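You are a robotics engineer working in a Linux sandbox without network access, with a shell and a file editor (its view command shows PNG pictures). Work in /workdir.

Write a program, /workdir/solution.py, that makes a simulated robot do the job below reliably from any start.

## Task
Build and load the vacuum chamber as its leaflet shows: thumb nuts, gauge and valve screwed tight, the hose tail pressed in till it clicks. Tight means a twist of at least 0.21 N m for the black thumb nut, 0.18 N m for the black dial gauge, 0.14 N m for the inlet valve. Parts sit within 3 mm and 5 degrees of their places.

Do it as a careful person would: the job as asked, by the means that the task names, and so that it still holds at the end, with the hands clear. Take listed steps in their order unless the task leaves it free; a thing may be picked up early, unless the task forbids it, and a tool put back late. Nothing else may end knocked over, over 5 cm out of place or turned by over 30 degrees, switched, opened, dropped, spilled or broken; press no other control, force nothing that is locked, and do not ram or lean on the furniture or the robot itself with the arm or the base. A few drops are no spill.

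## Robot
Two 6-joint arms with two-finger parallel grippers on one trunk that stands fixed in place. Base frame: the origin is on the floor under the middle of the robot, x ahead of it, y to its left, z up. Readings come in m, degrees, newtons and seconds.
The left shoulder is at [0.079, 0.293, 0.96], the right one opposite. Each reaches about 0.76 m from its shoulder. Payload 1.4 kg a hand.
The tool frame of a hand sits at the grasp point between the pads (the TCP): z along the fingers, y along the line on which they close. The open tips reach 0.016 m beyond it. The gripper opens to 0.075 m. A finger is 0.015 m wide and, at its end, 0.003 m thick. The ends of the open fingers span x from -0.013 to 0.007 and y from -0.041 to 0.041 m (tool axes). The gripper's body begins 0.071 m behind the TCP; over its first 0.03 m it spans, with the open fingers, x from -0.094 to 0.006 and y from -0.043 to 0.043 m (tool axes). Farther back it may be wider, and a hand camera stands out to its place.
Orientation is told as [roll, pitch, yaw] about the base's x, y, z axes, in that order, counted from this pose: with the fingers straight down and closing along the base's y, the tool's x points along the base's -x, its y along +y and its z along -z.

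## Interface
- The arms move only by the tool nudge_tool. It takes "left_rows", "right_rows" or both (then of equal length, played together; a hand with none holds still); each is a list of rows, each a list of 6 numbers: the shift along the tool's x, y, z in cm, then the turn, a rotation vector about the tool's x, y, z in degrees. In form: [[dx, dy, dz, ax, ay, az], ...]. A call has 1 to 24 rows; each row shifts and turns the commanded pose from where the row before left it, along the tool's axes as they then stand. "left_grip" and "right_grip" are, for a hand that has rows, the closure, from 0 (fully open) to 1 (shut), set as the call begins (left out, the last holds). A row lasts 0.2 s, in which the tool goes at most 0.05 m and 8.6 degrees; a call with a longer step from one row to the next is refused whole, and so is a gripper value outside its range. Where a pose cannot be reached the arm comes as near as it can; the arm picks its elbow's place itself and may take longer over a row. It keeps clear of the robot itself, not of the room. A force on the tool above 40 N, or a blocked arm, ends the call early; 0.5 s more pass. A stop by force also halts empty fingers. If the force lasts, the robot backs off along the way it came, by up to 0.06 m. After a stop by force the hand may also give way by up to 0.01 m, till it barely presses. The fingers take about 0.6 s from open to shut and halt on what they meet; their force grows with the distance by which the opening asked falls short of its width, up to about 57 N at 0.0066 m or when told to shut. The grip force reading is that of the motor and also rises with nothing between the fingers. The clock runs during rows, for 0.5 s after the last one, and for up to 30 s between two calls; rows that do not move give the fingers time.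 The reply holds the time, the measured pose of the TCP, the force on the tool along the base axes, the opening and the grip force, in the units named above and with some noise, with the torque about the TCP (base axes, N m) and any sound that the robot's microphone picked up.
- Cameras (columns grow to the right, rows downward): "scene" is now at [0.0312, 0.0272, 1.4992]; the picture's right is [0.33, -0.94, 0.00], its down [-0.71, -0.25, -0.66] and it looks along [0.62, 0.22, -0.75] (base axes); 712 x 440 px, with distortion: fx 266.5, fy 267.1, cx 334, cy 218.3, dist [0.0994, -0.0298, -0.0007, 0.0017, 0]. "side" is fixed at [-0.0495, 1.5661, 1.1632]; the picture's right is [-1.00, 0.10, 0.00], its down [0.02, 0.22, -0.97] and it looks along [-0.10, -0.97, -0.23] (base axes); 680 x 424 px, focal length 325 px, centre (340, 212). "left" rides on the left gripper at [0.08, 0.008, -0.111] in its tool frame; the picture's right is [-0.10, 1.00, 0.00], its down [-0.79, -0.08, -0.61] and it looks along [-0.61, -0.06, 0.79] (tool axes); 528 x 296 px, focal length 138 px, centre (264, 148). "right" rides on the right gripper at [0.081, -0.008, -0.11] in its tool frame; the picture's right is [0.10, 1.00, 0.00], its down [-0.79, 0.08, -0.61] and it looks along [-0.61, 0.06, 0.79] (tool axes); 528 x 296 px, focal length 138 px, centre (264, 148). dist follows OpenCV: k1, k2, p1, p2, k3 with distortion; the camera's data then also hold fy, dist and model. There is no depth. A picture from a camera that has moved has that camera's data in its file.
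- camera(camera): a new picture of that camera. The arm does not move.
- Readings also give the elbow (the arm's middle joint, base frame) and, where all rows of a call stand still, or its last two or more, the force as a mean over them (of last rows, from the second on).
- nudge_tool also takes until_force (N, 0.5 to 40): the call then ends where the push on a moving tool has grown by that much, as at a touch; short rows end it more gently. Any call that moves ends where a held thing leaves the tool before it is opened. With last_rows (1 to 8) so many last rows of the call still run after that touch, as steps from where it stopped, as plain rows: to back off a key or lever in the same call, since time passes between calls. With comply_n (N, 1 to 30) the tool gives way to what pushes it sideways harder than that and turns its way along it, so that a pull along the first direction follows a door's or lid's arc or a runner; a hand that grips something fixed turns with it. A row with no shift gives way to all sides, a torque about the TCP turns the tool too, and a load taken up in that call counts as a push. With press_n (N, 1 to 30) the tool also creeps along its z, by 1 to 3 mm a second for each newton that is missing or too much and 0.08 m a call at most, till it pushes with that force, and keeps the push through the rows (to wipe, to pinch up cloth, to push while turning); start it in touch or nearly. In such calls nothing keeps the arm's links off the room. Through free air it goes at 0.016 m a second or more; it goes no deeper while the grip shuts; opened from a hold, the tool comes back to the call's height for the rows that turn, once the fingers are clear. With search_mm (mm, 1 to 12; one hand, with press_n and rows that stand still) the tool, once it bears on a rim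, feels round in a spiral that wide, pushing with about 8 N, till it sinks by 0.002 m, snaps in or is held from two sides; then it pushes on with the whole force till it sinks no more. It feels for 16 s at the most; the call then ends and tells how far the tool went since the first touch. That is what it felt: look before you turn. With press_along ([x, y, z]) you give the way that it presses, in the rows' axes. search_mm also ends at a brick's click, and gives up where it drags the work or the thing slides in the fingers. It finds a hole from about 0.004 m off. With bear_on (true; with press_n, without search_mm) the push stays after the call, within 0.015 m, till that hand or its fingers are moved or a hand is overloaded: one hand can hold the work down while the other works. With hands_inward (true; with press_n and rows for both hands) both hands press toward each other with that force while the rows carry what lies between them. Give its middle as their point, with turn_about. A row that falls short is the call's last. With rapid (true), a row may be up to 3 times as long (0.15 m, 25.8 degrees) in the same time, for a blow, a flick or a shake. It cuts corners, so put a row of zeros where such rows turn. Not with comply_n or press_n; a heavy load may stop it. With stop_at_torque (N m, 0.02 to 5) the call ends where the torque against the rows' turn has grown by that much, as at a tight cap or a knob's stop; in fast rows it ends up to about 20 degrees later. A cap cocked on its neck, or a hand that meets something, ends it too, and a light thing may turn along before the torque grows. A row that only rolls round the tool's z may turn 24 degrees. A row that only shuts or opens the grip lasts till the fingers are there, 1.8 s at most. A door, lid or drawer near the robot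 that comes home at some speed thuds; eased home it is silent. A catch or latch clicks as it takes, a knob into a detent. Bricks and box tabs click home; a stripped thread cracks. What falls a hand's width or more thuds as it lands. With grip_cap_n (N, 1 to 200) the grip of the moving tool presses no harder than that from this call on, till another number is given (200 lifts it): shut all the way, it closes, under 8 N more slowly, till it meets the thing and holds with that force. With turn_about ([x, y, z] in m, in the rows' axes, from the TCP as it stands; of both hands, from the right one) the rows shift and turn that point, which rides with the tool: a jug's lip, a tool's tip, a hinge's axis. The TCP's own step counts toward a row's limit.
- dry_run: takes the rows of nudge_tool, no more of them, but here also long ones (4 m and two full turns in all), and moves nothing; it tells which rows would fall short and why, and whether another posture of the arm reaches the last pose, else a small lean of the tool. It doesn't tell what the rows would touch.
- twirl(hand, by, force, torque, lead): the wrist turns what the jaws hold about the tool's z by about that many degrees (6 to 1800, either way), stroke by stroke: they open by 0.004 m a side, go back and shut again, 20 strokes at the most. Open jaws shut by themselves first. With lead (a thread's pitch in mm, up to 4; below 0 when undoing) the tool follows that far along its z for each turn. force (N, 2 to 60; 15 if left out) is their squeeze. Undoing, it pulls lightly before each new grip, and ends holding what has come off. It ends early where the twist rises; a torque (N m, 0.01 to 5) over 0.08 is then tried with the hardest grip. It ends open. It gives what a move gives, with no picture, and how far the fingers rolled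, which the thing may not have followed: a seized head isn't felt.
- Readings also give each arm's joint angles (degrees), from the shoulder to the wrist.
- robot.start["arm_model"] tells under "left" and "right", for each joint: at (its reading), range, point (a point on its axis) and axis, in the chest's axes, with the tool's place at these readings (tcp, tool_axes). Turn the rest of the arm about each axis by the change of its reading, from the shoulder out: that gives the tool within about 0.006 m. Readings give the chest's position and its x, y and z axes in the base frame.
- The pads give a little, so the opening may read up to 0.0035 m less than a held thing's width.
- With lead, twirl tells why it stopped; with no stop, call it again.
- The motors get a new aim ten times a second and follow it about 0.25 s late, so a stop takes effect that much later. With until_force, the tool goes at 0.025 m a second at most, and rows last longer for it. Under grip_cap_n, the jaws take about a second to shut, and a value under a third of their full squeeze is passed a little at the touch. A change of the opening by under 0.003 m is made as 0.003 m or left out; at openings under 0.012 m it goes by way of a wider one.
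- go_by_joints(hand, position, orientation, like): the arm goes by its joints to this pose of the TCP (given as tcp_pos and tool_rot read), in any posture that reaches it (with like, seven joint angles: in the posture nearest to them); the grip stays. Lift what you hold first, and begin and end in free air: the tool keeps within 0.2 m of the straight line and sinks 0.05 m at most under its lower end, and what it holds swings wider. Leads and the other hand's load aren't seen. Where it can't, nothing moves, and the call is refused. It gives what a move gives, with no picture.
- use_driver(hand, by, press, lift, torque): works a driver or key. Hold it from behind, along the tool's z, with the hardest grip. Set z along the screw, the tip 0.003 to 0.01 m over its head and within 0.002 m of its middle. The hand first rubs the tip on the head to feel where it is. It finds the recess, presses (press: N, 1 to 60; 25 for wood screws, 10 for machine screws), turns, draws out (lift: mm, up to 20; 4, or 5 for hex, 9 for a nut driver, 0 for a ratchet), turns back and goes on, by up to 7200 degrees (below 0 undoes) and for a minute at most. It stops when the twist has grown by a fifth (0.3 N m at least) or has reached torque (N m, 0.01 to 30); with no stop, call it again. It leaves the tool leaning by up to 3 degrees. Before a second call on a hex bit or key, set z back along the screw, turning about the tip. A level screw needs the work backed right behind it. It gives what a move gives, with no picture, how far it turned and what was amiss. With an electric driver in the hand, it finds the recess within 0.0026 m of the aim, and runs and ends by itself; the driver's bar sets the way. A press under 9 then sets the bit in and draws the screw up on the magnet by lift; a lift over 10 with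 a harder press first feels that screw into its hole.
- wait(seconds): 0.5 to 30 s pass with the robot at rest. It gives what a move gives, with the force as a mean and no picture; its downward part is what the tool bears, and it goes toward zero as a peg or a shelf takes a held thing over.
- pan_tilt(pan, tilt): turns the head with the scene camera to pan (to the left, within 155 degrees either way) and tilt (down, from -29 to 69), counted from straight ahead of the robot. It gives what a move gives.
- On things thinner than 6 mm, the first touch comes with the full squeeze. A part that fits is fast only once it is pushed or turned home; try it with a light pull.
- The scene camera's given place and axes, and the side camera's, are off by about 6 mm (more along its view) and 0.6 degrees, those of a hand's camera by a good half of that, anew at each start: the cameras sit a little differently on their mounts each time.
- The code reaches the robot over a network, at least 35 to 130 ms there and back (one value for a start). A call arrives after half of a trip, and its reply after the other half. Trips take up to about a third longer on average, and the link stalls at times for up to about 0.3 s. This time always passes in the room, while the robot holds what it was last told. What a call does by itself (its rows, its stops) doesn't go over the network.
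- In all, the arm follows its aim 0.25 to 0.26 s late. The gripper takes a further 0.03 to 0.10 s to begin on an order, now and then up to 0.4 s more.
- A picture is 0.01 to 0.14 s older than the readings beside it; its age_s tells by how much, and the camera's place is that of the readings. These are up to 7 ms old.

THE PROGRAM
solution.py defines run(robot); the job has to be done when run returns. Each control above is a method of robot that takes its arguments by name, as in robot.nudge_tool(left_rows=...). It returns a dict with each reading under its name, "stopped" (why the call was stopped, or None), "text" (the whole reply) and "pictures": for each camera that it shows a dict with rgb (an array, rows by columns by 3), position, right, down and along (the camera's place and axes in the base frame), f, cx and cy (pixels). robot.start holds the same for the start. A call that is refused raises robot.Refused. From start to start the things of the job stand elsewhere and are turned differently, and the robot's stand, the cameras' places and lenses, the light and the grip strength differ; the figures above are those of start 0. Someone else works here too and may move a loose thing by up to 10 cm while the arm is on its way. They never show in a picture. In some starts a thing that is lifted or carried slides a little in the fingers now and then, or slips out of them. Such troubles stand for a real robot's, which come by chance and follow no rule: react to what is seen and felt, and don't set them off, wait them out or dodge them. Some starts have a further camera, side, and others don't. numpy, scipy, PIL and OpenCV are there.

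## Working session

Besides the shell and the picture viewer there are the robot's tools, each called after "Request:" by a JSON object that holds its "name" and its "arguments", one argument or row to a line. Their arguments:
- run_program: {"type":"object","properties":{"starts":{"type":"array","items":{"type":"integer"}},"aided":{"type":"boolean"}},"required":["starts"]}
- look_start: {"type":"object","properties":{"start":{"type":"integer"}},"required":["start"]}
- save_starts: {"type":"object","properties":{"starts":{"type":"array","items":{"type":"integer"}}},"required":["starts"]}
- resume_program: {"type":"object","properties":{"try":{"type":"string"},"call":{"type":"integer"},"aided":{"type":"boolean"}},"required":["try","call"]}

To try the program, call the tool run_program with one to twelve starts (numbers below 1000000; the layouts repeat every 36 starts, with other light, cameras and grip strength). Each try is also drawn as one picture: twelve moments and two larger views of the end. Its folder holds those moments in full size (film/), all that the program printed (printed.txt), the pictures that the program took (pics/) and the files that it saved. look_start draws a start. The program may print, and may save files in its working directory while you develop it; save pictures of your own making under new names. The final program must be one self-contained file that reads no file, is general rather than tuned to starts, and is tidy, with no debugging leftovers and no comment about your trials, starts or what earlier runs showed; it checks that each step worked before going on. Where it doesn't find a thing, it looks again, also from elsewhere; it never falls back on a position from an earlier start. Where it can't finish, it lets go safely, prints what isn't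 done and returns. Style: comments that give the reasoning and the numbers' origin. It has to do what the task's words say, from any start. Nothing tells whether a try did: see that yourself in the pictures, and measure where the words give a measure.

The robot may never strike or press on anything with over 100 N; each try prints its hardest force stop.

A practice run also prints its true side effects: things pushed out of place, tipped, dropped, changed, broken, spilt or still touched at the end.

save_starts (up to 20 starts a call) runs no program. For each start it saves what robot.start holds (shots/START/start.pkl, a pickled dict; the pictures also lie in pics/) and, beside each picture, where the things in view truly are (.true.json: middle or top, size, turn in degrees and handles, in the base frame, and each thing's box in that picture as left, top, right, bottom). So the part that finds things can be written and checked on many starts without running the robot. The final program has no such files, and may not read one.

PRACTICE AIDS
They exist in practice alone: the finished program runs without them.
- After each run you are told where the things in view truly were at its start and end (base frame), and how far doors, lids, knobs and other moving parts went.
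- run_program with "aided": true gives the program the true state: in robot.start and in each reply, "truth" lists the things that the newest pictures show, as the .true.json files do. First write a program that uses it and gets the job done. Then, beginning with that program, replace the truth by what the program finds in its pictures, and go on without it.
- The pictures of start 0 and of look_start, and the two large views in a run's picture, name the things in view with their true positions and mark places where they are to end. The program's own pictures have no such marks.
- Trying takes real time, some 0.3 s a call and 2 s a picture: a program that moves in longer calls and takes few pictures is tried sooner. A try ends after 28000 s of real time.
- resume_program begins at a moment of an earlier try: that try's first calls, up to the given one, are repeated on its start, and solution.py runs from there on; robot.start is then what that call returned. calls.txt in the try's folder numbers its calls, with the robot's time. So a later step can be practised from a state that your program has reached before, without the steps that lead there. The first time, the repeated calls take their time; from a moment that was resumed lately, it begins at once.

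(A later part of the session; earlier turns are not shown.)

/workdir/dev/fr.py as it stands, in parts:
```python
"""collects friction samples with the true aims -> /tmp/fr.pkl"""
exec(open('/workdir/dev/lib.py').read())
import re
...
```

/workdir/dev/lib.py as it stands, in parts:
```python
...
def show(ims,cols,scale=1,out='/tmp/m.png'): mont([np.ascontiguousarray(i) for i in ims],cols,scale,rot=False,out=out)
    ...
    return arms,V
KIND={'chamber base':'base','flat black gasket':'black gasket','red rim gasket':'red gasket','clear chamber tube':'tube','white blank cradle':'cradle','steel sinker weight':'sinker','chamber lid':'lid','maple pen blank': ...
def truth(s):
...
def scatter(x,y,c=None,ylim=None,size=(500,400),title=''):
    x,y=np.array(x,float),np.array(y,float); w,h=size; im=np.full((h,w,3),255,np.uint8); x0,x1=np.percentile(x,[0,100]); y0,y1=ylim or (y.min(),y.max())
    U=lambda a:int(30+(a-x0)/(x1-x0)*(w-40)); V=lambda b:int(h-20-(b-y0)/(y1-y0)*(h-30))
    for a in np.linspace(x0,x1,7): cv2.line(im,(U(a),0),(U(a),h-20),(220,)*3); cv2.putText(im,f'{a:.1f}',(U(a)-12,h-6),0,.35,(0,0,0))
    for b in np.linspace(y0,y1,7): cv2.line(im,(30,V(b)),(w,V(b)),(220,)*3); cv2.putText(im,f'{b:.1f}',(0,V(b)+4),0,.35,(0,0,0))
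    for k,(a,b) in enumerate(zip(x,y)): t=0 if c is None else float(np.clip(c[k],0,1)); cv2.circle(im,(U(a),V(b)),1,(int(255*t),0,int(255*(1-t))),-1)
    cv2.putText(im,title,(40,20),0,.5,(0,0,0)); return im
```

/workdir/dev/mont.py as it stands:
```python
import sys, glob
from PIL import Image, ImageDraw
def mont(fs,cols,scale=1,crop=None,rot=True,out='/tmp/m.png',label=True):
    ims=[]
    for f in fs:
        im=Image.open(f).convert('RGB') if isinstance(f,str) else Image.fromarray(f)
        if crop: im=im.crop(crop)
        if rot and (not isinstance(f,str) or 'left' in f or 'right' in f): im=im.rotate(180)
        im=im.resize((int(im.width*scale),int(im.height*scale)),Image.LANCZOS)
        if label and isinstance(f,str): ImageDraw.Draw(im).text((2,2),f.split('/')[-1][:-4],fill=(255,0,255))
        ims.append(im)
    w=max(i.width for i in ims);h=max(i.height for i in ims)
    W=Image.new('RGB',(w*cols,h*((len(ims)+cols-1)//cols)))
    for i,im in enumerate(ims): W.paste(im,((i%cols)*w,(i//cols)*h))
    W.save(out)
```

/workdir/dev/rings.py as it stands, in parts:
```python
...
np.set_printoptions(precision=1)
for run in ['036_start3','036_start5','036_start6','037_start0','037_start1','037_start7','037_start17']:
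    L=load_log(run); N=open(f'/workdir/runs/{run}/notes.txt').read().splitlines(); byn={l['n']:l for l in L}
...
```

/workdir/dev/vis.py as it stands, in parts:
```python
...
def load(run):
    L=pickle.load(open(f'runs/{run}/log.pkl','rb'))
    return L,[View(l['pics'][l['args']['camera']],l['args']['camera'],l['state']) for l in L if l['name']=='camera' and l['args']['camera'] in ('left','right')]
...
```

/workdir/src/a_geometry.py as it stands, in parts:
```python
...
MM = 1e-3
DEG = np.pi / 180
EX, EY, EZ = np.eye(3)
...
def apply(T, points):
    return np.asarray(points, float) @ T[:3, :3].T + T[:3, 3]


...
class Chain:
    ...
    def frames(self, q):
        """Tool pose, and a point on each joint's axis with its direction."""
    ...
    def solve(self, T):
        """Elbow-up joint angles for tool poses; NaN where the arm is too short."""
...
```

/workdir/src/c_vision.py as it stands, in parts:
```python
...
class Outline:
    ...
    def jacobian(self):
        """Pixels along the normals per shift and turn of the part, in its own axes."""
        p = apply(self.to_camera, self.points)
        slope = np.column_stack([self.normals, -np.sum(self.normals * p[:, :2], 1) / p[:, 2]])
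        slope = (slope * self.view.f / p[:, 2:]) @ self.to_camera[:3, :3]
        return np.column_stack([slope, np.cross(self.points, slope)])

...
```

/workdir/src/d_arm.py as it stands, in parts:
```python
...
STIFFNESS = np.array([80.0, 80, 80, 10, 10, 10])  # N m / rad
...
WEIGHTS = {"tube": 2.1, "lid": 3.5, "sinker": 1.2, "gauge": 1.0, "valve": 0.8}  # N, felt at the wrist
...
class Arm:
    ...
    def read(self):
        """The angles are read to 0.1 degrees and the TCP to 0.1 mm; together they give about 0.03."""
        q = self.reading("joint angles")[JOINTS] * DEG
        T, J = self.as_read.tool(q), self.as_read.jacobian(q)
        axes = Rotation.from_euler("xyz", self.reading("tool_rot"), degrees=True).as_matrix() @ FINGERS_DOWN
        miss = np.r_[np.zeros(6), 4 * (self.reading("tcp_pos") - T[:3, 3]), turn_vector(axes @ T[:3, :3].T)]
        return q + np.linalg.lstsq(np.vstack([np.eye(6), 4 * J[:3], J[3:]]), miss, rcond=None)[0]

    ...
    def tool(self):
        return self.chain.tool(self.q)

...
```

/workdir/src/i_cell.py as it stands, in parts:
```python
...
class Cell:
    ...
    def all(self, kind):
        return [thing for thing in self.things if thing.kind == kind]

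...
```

View /tmp/m.png

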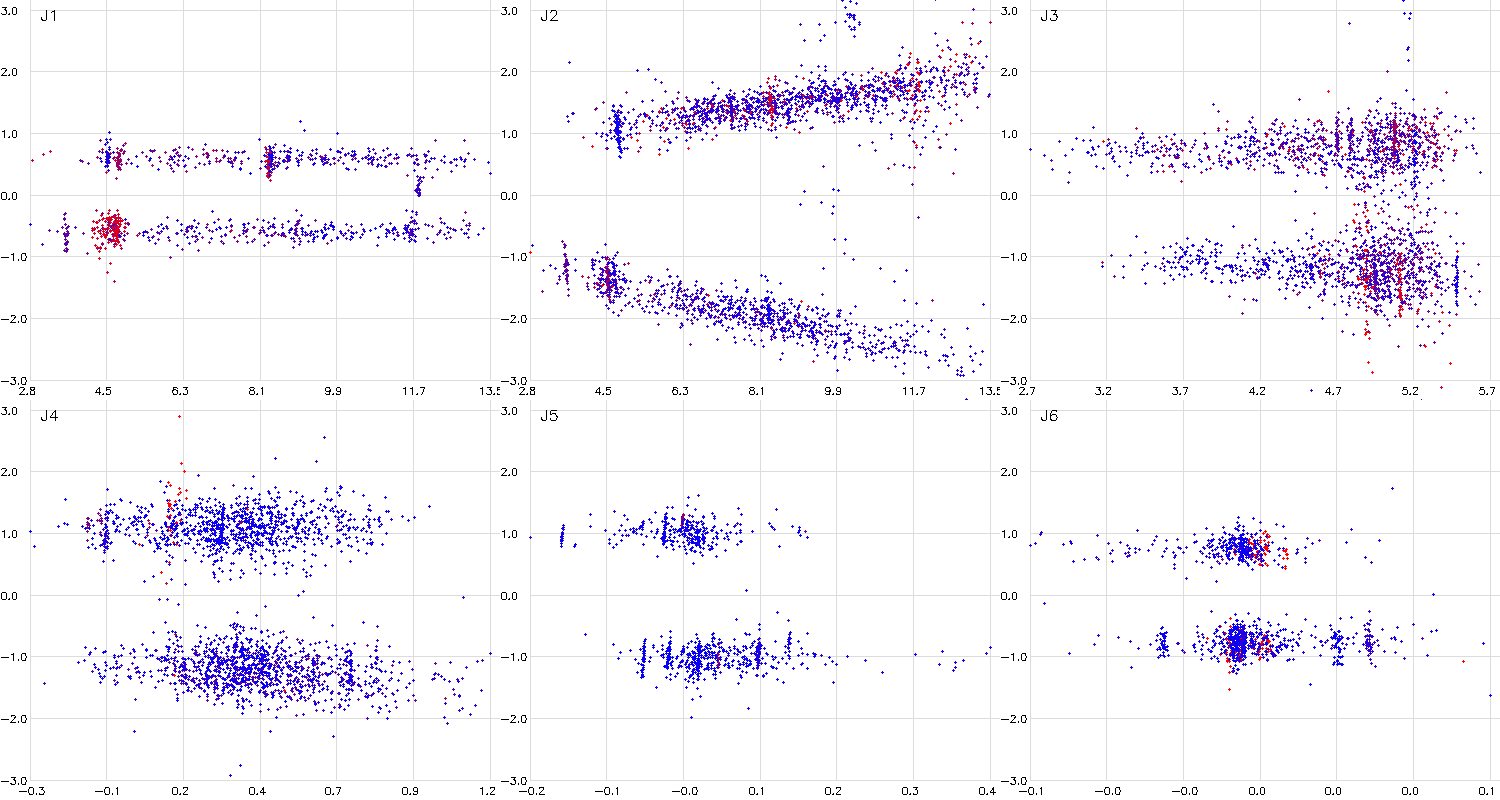

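```bash
cd /workdir && cat > /tmp/f4.py <<'E'
exec(open('/workdir/dev/lib.py').read())
np.set_printoptions(precision=3)
S=pickle.load(open('/tmp/fr2.pkl','rb')); keys=sorted({(s['run'],s['side']) for s in S}); kinds=list(WEIGHTS)+['blank','cradle','red gasket','black gasket','nut']
def build(offs):
    X,y,J,M=[],[],[],[]
    for s in S:
        k=keys.index((s['run'],s['side'])); ch=Chain(s['side']); Jq=ch.jacobian(s['q']); T=ch.tool(s['q']); G=np.eye(6); G[:3,3:]=np.cross(np.eye(3),T[:3,3]-[.35,0,.95]).T; Ji=np.linalg.inv(ch.jacobian(s['A'][-2]))@G*np.repeat([MM,.1*DEG],3)/DEG
        for j in np.flatnonzero(s['ok']):
            x=np.zeros(18+len(kinds)+12*len(keys)); w=s['way'][j]; x[3*j:3*j+3]=w,w*abs(s['tau'][j]),s['tau'][j]
            if s['held'] in kinds: x[18+kinds.index(s['held'])]=Jq[2,j]/STIFFNESS[j]/DEG*(1-.17*w*(j<3))
            o=18+len(kinds)+12*k; x[o+j]=w*.15; x[o+6:o+12]=Ji[j]*offs
            X.append(x); y.append(s['d'][j]); J.append(j); M.append(s)
    return np.array(X),np.array(y),np.array(J),M
for offs in (0,1):
    X,y,J,M=build(offs); w=np.ones(len(y)); reg=np.r_[np.full(18+len(kinds),.01),np.full(12*len(keys),.03)]
    for it in range(6):
        p=np.linalg.solve(X.T@(X*w[:,None])+np.diag(reg),X.T@(w*y)); r=y-X@p; w=1/(1+(r/.3)**2)
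    print(offs,'sd',[round(1.48*np.median(np.abs(r[J==j])),2) for j in range(6)]); print(p[:18].reshape(6,3).T); print(dict(zip(kinds,p[18:].round(2))))
P=p[18+len(kinds):].reshape(-1,12); np.set_printoptions(precision=2)
for k,q in list(zip(keys,P))[:40:3]: print(k,q[:6]*.15,q[6:9],q[9:]*.1)
print(P[:,6:].mean(0),P[:,6:].std(0),P[:,:6].std(0)*.15)
show([scatter([s['q'][2]/DEG for s,jj in zip(M,J) if jj==j],r[J==j],[s['way'][j]>0 for s,jj in zip(M,J) if jj==j],(-1.5,1.5),title=f'J{j+1}') for j in (1,2,3)]+[scatter([s['v'][j] for s,jj in zip(M,J) if jj==j],r[J==j],[s['way'][j]>0 for s,jj in zip(M,J) if jj==j],(-1.5,1.5),title=f'J{j+1} v') for j in (1,2,3)],3)
E
rm -f /tmp/m.png; python /tmp/f4.py
```

```text
0 sd [np.float64(0.1), np.float64(0.17), np.float64(0.28), np.float64(0.22), np.float64(0.12), np.float64(0.13)]
[[ 0.587  0.666  0.474  1.043  1.024  0.771]
 [ 0.     0.124  0.109  0.239 -0.096  0.306]
 [ 0.    -0.031 -0.042 -0.099  0.065  0.298]]
{'tube': np.float64(2.07), 'lid': np.float64(2.89), 'sinker': np.float64(1.35), 'gauge': np.float64(0.85), 'valve': np.float64(1.11), 'blank': np.float64(0.13), 'cradle': np.float64(0.21), 'red gasket': np.float64(0.35), 'black gasket': np.float64(0.13), 'nut': np.float64(0.15)}
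1 sd [np.float64(0.1), np.float64(0.16), np.float64(0.26), np.float64(0.21), np.float64(0.12), np.float64(0.13)]
[[ 0.587  0.658  0.491  1.048  1.027  0.77 ]
 [ 0.     0.125  0.107  0.239 -0.109  0.17 ]
 [ 0.    -0.031 -0.045 -0.036  0.081  0.429]]
{'tube': np.float64(2.05), 'lid': np.float64(2.93), 'sinker': np.float64(1.33), 'gauge': np.float64(0.82), 'valve': np.float64(1.07), 'blank': np.float64(0.12), 'cradle': np.float64(0.2), 'red gasket': np.float64(0.35), 'black gasket': np.float64(0.16), 'nut': np.float64(0.15)}
('036_start0', 'left') [ 0.03 -0.13  0.08  0.13 -0.09  0.06] [-0.2   0.15 -0.37] [ 0.03  0.03 -0.01]
('036_start1', 'right') [ 0.05  0.08  0.07  0.19 -0.18  0.08] [-0.15 -0.2  -0.51] [-0.05  0.04  0.03]
('036_start5', 'left') [ 0.04 -0.12  0.03  0.19  0.14  0.02] [-0.06  0.1  -0.27] [ 0.03 -0.01 -0.02]
('036_start6', 'right') [-0.09 -0.08 -0.13  0.12 -0.1   0.08] [ 0.02 -0.03 -0.39] [-0.02  0.02 -0.03]
('037_start0', 'left') [ 0.05 -0.14  0.07  0.1  -0.05  0.05] [-0.   -0.   -0.14] [-0.02 -0.02 -0.02]
('037_start1', 'right') [-0.    0.07  0.01  0.17 -0.1   0.09] [-0.2  -0.27  0.61] [ 0.05 -0.11  0.04]
('037_start15', 'left') [ 0.02  0.03 -0.04 -0.06 -0.14 -0.08] [-0.35  0.26 -0.36] [ 0.03  0.04 -0.04]
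('037_start17', 'right') [ 0.02 -0.07  0.02  0.14 -0.03  0.06] [-0.05  0.05 -0.06] [-0.   -0.04 -0.03]
('037_start8', 'left') [-0.04  0.09  0.   -0.24 -0.16 -0.07] [ 0.04 -0.16  0.16] [-0.01  0.04  0.01]
('038_start11', 'right') [-0.06  0.07 -0.15 -0.11 -0.01  0.1 ] [ 0.13 -0.39  0.03] [-0.03 -0.03  0.01]
('038_start14', 'left') [-0.01  0.13 -0.1   0.07 -0.13  0.14] [-0.1   0.01 -0.19] [ 0.01 -0.01 -0.03]
('038_start16', 'right') [ 0.04  0.08 -0.05  0.14  0.09 -0.11] [ 0.09  0.02 -0.06] [ 0.   -0.05 -0.01]
('038_start4', 'left') [ 0.02 -0.03  0.11  0.2   0.15  0.01] [0.29 0.04 0.21] [ 0.   -0.03  0.02]
('038_start9', 'right') [ 0.   -0.15 -0.04 -0.11 -0.    0.13] [ 0.35 -0.09  0.04] [ 0.02 -0.05 -0.02]
[ 0.05  0.   -0.06  0.06 -0.12  0.02] [0.34 0.19 0.35 0.31 0.63 0.29] [0.06 0.09 0.08 0.14 0.1  0.09]
```

View /tmp/m.png

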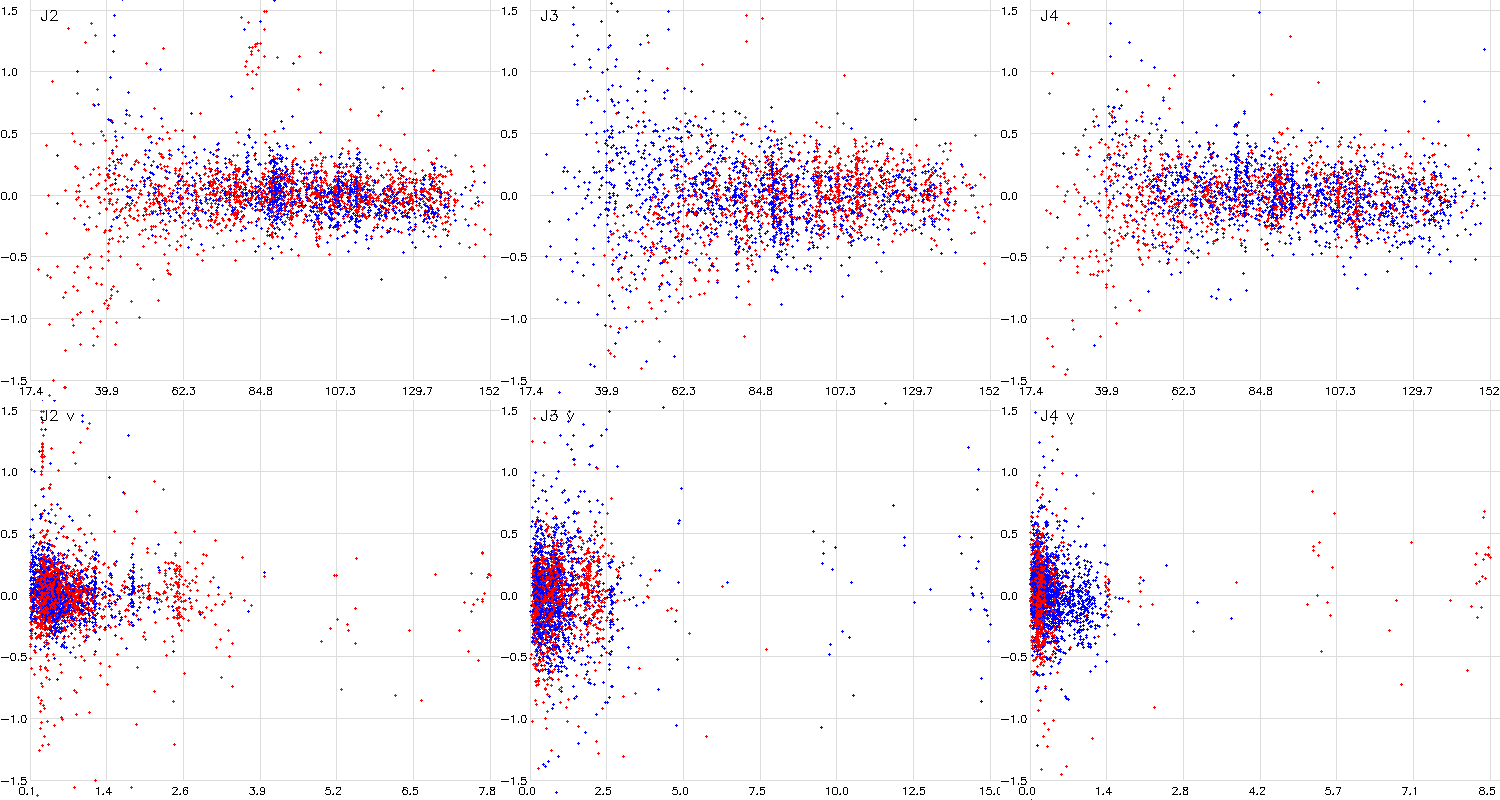

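```bash
cd /workdir && cat > /tmp/f5.py <<'E'
exec(open('/tmp/f4.py').read().replace('for offs in (0,1)','for offs in (0,)').split("P=p[18")[0])
ims=[]
for key in [('036_start5','left'),('036_start5','right'),('036_start6','left'),('036_start6','right'),('038_start14','right'),('037_start7','left')]:
    I=[i for i,s in enumerate(M) if J[i]==2 and (s['run'],s['side'])==key and s['q'][2]<100*DEG]
    ims.append(scatter([M[i]['n'] for i in I],[r[i]*DEG*258*np.sin((M[i]['q'][2]-14*DEG)/2) for i in I],[M[i]['way'][2]>0 for i in I],(-3,3),title=str(key)))
show(ims,3)
E
rm -f /tmp/m.png; python /tmp/f5.py >/dev/null
```

```text
(no output)
```

View /tmp/m.png

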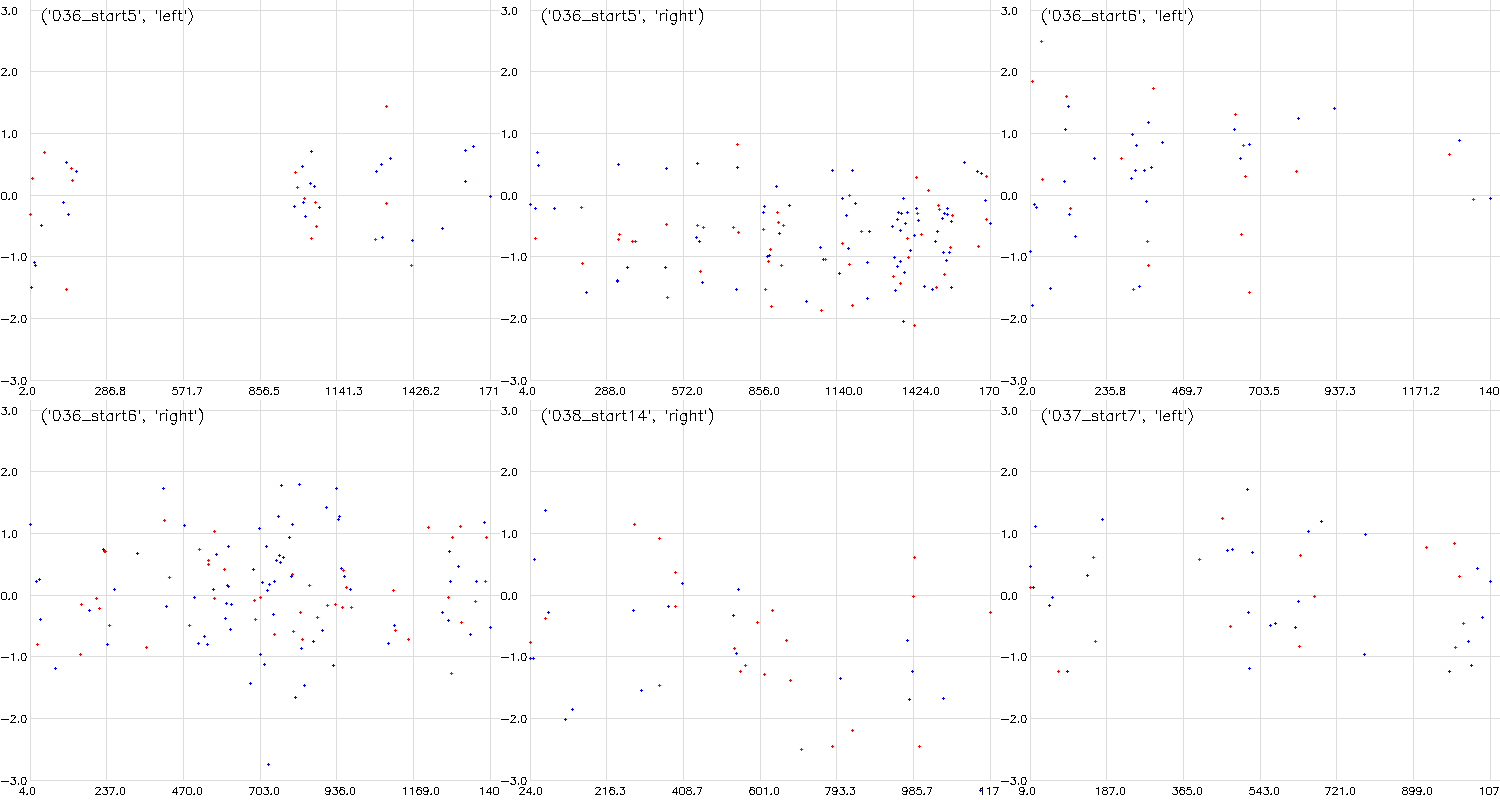

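```bash
cd /workdir && cat > /tmp/f6.py <<'E'
exec(open('/workdir/dev/lib.py').read())
np.set_printoptions(precision=2)
S=[s for s in pickle.load(open('/tmp/fr.pkl','rb')) if s['run'].startswith('038') and np.isfinite(s['A']).all()]
D,Tq,E=[],[],[]
for s in S:
    ch=Chain(s['side']); J=ch.jacobian(s['q']); D.append((s['A'][-1]-s['q'])/DEG); Tq.append(-np.r_[s['F'],s['M']]@J/STIFFNESS/DEG)
D,Tq=np.array(D),np.array(Tq)
show([scatter(np.clip(D[:,j],-3,3),Tq[:,j],[(90-s['q'][2]/DEG)/50 for s in S],(-3,3),title=f'J{j+1}') for j in range(6)],3)
E
rm -f /tmp/m.png; python /tmp/f6.py
```

```text
(no output)
```

View /tmp/m.png

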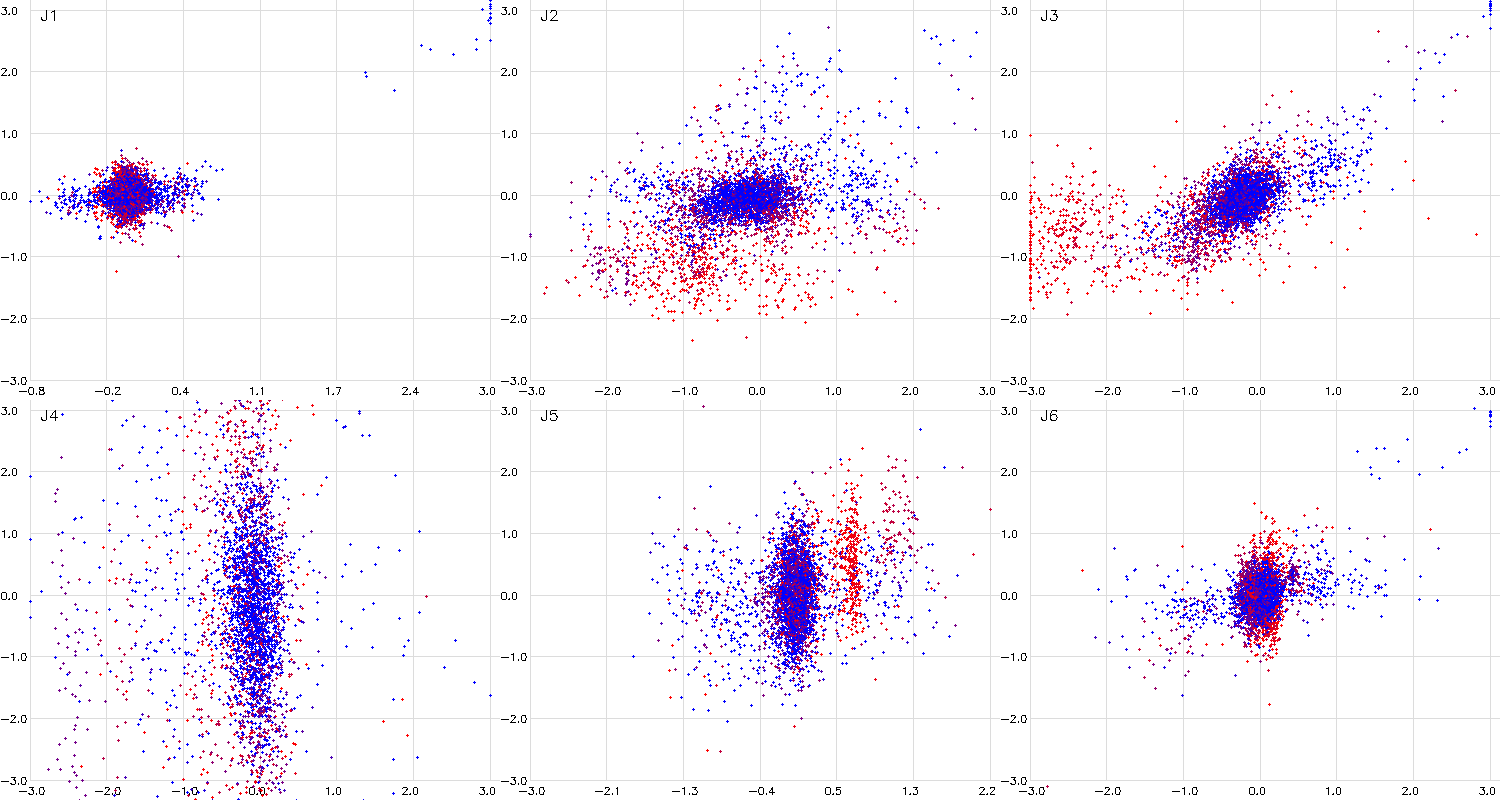

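```bash
cd /workdir && cat > /tmp/f7.py <<'E'
exec(open('/workdir/dev/lib.py').read())
np.set_printoptions(precision=3)
W={'tube':2.07,'lid':2.9,'sinker':1.35,'gauge':.85,'valve':1.1,'red gasket':.35}
H0=np.array([.59,.66,.48,1.04,1.02,.77]); H1=np.array([0,.124,.109,.24,0,0]); M1=np.array([0,-.031,-.042,-.1,0,0])
S=[]
for s in pickle.load(open('/tmp/fr.pkl','rb')):
    A,q=s['A'],s['q']
    if 5<len(A)<25 and np.isfinite(A).all() and np.abs(A[-2]-A[-3]).max()<1e-3 and s['held']!='x':
        s['way']=way=np.sign(A[-2]-A[-1]); s['ok']=((A[-4]-A[max(-7,-len(A)+1)])*way>.1*DEG)&((q-s['q0'])*way>.15*DEG)&(np.abs(A[-2]-A[-1])>.3*DEG); s['d']=(A[-2]-q)/DEG
        T,P,X=Chain(s['side']).frames(q); hand=apply(T,[-.028,0,-.125]); tq=lambda p,w:np.sum(X*np.cross(p-P,-w*EZ),-1)
        own=tq(hand,11)+tq(P[3],8)*[0,1,1,0,0,0]+tq(P[2],12)*[0,1,0,0,0,0]; ld=tq(apply(T,[0,0,.01]),W.get(s['held'],0))
        s['r']=s['d']-way*(H0+H1*np.abs(own+ld))-M1*own+ld/STIFFNESS/DEG; s['far']=np.abs(q-s['q0'])/DEG
        if s['ok'].sum()>1: S.append(s)
sd=lambda r:1.48*np.median(np.abs(r))
for lo,hi in((.15,.5),(.5,1),(1,3),(3,10),(10,200)): print('far',lo,hi,np.array([np.median([s['r'][j]*s['way'][j] for s in S if s['ok'][j] and lo<s['far'][j]<hi]) for j in range(6)]),np.array([sd([s['r'][j] for s in S if s['ok'][j] and lo<s['far'][j]<hi]) for j in range(6)]))
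for p0,p1,q0,q1 in[(0,0,0,0),(0,.15,0,0),(.1,.15,0,0),(.1,.15,.02,0),(.1,.15,.05,0),(.4,.15,.1,0),(.1,.15,0,.03),(.1,.15,.03,.03),(0,.15,0,.06)]:
    E=[[] for _ in range(6)]; st={}
    for s in S:
        x,P=st.setdefault((s['run'],s['side']),(np.zeros((6,2)),np.tile(np.diag([p0,p1])**2*1.,(6,1,1)))); P+=np.diag([q0,q1])**2
        for j in np.flatnonzero(s['ok']):
            h=np.array([1,s['way'][j]]); e=s['r'][j]-h@x[j]; E[j].append(e); g=P[j]@h/(h@P[j]@h+.17**2); x[j]+=g*np.clip(e,-.5,.5); P[j]-=np.outer(g,h@P[j])
    print((p0,p1,q0,q1),np.array([sd(e) for e in E]))
# position dependence
for j in range(6):
    out=[]
    for lo,hi in((0,1),(1,3),(3,10),(10,30),(30,99)):
        P=[]
        for key in {(s['run'],s['side']) for s in S}:
            E=[s for s in S if (s['run'],s['side'])==key and s['ok'][j] and s['q'][2]>60*DEG]
            if len(E)<20: continue
            r=np.clip([s['r'][j]*s['way'][j] for s in E],-.6,.6); r-=r.mean(); q=np.array([s['q'][j] for s in E])/DEG; w=np.array([s['way'][j] for s in E]); d=np.abs(q-q[:,None]); m=(d>=lo)&(d<hi)&~np.eye(len(q),dtype=bool)
            P+= [(np.outer(r,r)[m],np.outer(w,w)[m])]
        a,b=np.hstack([p[0] for p in P]),np.hstack([p[1] for p in P]); out.append(f'{a[b>0].mean()*100:5.2f}/{a[b<0].mean()*100:5.2f}')
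    print(j,out)
E
python /tmp/f7.py
```

```text
far 0.15 0.5 [ 0.011 -0.009  0.006  0.013 -0.008  0.005] [0.104 0.243 0.229 0.239 0.173 0.143]
far 0.5 1 [-0.     0.023 -0.016 -0.056  0.022 -0.011] [0.105 0.185 0.309 0.283 0.184 0.138]
far 1 3 [-0.007  0.011 -0.006  0.011 -0.042 -0.024] [0.106 0.214 0.256 0.33  0.176 0.182]
far 3 10 [ 0.005 -0.002 -0.013  0.015 -0.01   0.001] [0.096 0.216 0.336 0.279 0.177 0.162]
far 10 200 [-0.014  0.021  0.032  0.025 -0.006 -0.002] [0.129 0.189 0.321 0.29  0.175 0.16 ]
(0, 0, 0, 0) [0.112 0.207 0.301 0.286 0.176 0.16 ]
(0, 0.15, 0, 0) [0.099 0.186 0.298 0.233 0.132 0.136]
(0.1, 0.15, 0, 0) [0.099 0.186 0.292 0.234 0.135 0.143]
(0.1, 0.15, 0.02, 0) [0.1   0.185 0.304 0.24  0.143 0.146]
(0.1, 0.15, 0.05, 0) [0.107 0.195 0.31  0.247 0.151 0.153]
(0.4, 0.15, 0.1, 0) [0.112 0.207 0.32  0.257 0.168 0.164]
(0.1, 0.15, 0, 0.03) [0.102 0.195 0.297 0.238 0.141 0.148]
(0.1, 0.15, 0.03, 0.03) [0.104 0.198 0.306 0.25  0.143 0.153]
(0, 0.15, 0, 0.06) [0.106 0.201 0.309 0.248 0.142 0.146]
0 [' 1.50/-1.47', '-0.43/-0.61', ' 0.20/-0.15', ' 0.03/-0.15', '-0.07/ 0.01']
1 [' 1.11/ 0.01', ' 0.73/-0.23', ' 0.07/-0.27', '-0.02/-0.21', '-0.15/-0.21']
2 [' 1.14/-0.96', ' 1.24/-1.14', ' 1.17/-1.24', ' 0.86/-0.97', ' 0.40/-0.80']
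3 [' 0.41/-0.25', ' 0.30/-0.30', ' 0.08/-0.24', ' 0.07/-0.10', '-0.02/-0.21']
4 [' 3.03/-0.31', ' 0.96/-0.48', '-0.11/-0.20', '-1.04/-0.11', ' 0.09/-0.10']
5 [' 0.27/-0.28', '-0.20/-0.35', ' 0.04/-0.09', '-0.11/-0.03', '-0.01/-0.04']
```

```bash
cd /workdir && wc -l src/*.py && cat src/a_geometry.py
```

```text
   184 src/a_geometry.py
   164 src/b_shapes.py
   221 src/c_vision.py
   368 src/d_arm.py
   156 src/e_calibration.py
   175 src/f_parts.py
   148 src/g_finding.py
   146 src/h_planning.py
   240 src/i_cell.py
   168 src/ib_seeking.py
   130 src/j_grips.py
   344 src/k_handling.py
   186 src/l_arranging.py
   213 src/m_screwing.py
   197 src/n_job.py
  3040 total
import contextlib
import copy
import itertools

import cv2
import numpy as np
from scipy.spatial import ConvexHull, cKDTree
from scipy.spatial.distance import cdist
from scipy.spatial.transform import Rotation

MM = 1e-3
DEG = np.pi / 180
EX, EY, EZ = np.eye(3)
FINGERS_DOWN = np.diag([-1.0, 1.0, -1.0])  # tool axes at roll = pitch = yaw = 0


class Failed(Exception):
    """A step, or one attempt at it, did not work out."""


# ---------------------------------------------------------------------------
# Poses: 4 x 4 matrices, in metres and radians; most helpers also take stacks.
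# ---------------------------------------------------------------------------

def pose(rotation=None, at=(0, 0, 0)):
    T = np.eye(4)
    if rotation is not None:
        T[:3, :3] = rotation
    T[:3, 3] = at
    return T


def inverse(T):
    out = np.zeros_like(T)
    out[..., :3, :3] = np.swapaxes(T[..., :3, :3], -1, -2)
    out[..., :3, 3] = -np.einsum("...ji,...j->...i", T[..., :3, :3], T[..., :3, 3])
    out[..., 3, 3] = 1
    return out


def apply(T, points):
    return np.asarray(points, float) @ T[:3, :3].T + T[:3, 3]


def turn(vector):
    return cv2.Rodrigues(np.asarray(vector, float))[0]


def turn_vector(rotation):
    return Rotation.from_matrix(rotation[..., :3, :3]).as_rotvec()


def flat(x=0.0, y=0.0, z=0.0, yaw=0.0):
    return pose(turn(yaw * EZ), (x, y, z))


def nudged(x):
    """The pose for a small shift x[:3] and turn x[3:]."""
    return pose(turn(x[3:]), x[:3])


def shifted(T, by):
    return pose(T[:3, :3], T[:3, 3] + by)


def lifted(T, by):
    return shifted(T, by * EZ)


def turned(T, vector):
    """T turned about its own origin, by a vector in the base's axes."""
    return pose(turn(vector) @ T[:3, :3], T[:3, 3])


def yaw_of(T):
    return np.arctan2(T[1, 0] - T[0, 1], T[0, 0] + T[1, 1])


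def tilt_of(T):
    return np.arccos(np.clip(T[2, 2], -1, 1))


def toppled(T):
    return tilt_of(T) > 25 * DEG


def wrapped(angle, period=2 * np.pi):
    return (angle + period / 2) % period - period / 2


def norm(v):
    return np.sqrt(np.sum(np.square(v), axis=-1))


def unit(v):
    return v / (norm(v)[..., None] + 1e-12)


def hand_axes(heading, lean=0.0, roll=0.0):
    """Fingers down, rolled about themselves, then leaned out toward `heading`."""
    return turn(heading * EZ) @ turn(-lean * EY) @ turn(roll * EZ) @ FINGERS_DOWN


# ---------------------------------------------------------------------------
# Kinematics. The lengths are those of robot.start["arm_model"], turned to the
# posture with the upper arm upright, the forearm level and the fingers down.
# ---------------------------------------------------------------------------

JOINTS = [0, 1, 3, 4, 5, 6]  # the third of the seven angles read is a dummy
SQUARE = np.array([0, 0, 90, 90, 90, 0]) * DEG
LOWEST = np.array([-148, -88, 2, -88, 2, -118]) * DEG
HIGHEST = np.array([173, 118, 175, 88, 178, 118]) * DEG
SHOULDER = np.array([0.020, 0, 0])
UPPER_ARM = np.array([0, 0, 0.264])
FOREARM = np.array([0.245, 0, 0.060])
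WRIST_DROP = np.array([0, 0, -0.074])
WRIST_TO_TCP = np.array([0.044, 0, 0.1663])  # tool axes


def about(axis, angle):
    """Stack of rotations about base axis 0, 1 or 2."""
    R = np.zeros(np.shape(angle) + (3, 3))
    i, j = (axis + 1) % 3, (axis + 2) % 3
    R[..., axis, axis] = 1
    R[..., i, i] = R[..., j, j] = np.cos(angle)
    R[..., j, i] = np.sin(angle)
    R[..., i, j] = -R[..., j, i]
    return R


class Chain:
    def __init__(self, side):
        self.sign = 1 if side == "left" else -1
        self.root = np.array([0.06, 0.3 * self.sign, 0.96])

    def frames(self, q):
        """Tool pose, and a point on each joint's axis with its direction."""
        d, s = np.moveaxis(np.asarray(q) - SQUARE, -1, 0), self.sign
        r1 = about(2, -s * d[0])
        r2, r3, r4 = (r1 @ about(1, d[1:k].sum(0)) for k in (2, 3, 4))
        r5 = r4 @ about(0, s * d[4])
        tool = r5 @ about(2, s * d[5]) @ FINGERS_DOWN
        shoulder = self.root + r1 @ SHOULDER
        elbow = shoulder + r2 @ UPPER_ARM
        knuckle = elbow + r3 @ FOREARM
        wrist = knuckle + r4 @ WRIST_DROP
        T = np.zeros(d.shape[1:] + (4, 4))
        T[..., :3, :3], T[..., :3, 3], T[..., 3, 3] = tool, wrist + tool @ WRIST_TO_TCP, 1
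        points = np.stack([self.root + 0 * wrist, shoulder, elbow, knuckle, wrist, wrist], -2)
        axes = np.stack([-s * r1[..., 2], r1[..., 1], r1[..., 1], r1[..., 1],
                         s * r4[..., 0], s * r5[..., 2]], -2)
        return T, points, axes

    def tool(self, q):
        return self.frames(q)[0]

    def jacobian(self, q, point=(0, 0, 0)):
        """Shift of a point (tool axes) and turn of the tool, per joint angle."""
        T, points, axes = self.frames(q)
        return np.vstack([np.cross(axes, apply(T, point) - points).T, axes.T])

    def solve(self, T):
        """Elbow-up joint angles for tool poses; NaN where the arm is too short."""
        s = self.sign
        wrist = T[..., :3, 3] - T[..., :3, :3] @ WRIST_TO_TCP - self.root
        heading = np.arctan2(wrist[..., 1], wrist[..., 0])
        M = about(2, -heading) @ T[..., :3, :3] @ FINGERS_DOWN
        pitch = np.arctan2(M[..., 0, 2], M[..., 2, 2])
        out = norm(wrist[..., :2]) - SHOULDER[0] - WRIST_DROP[2] * np.sin(pitch)
        up = wrist[..., 2] - WRIST_DROP[2] * np.cos(pitch)
        a, b, c = UPPER_ARM[2], norm(FOREARM), np.hypot(out, up)
        with np.errstate(invalid="ignore"):
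            q2 = np.arctan2(out, up) - np.arccos((a * a + c * c - b * b) / (2 * a * c))
            q3 = np.arccos((c * c - a * a - b * b) / (2 * a * b)) - np.arctan2(FOREARM[0], FOREARM[2])
        return SQUARE + np.stack([-s * heading, q2, q3, pitch - q2 - q3,
                                  -s * np.arcsin(np.clip(M[..., 1, 2], -1, 1)),
                                  s * np.arctan2(M[..., 1, 0], M[..., 1, 1])], -1)

    def wrist_load(self, q):
        """Torque of the hand's weight (about 1.1 kg) on the three wrist joints."""
        T, points, axes = self.frames(q)
        middle = T[..., :3, 3] + T[..., :3, :3] @ np.array([-0.028, 0, -0.125])
        torque = np.sum(axes * np.cross(middle[..., None, :] - points, -11 * EZ), -1)
        return torque * np.array([0, 0, 0, 1, 1, 1])
```

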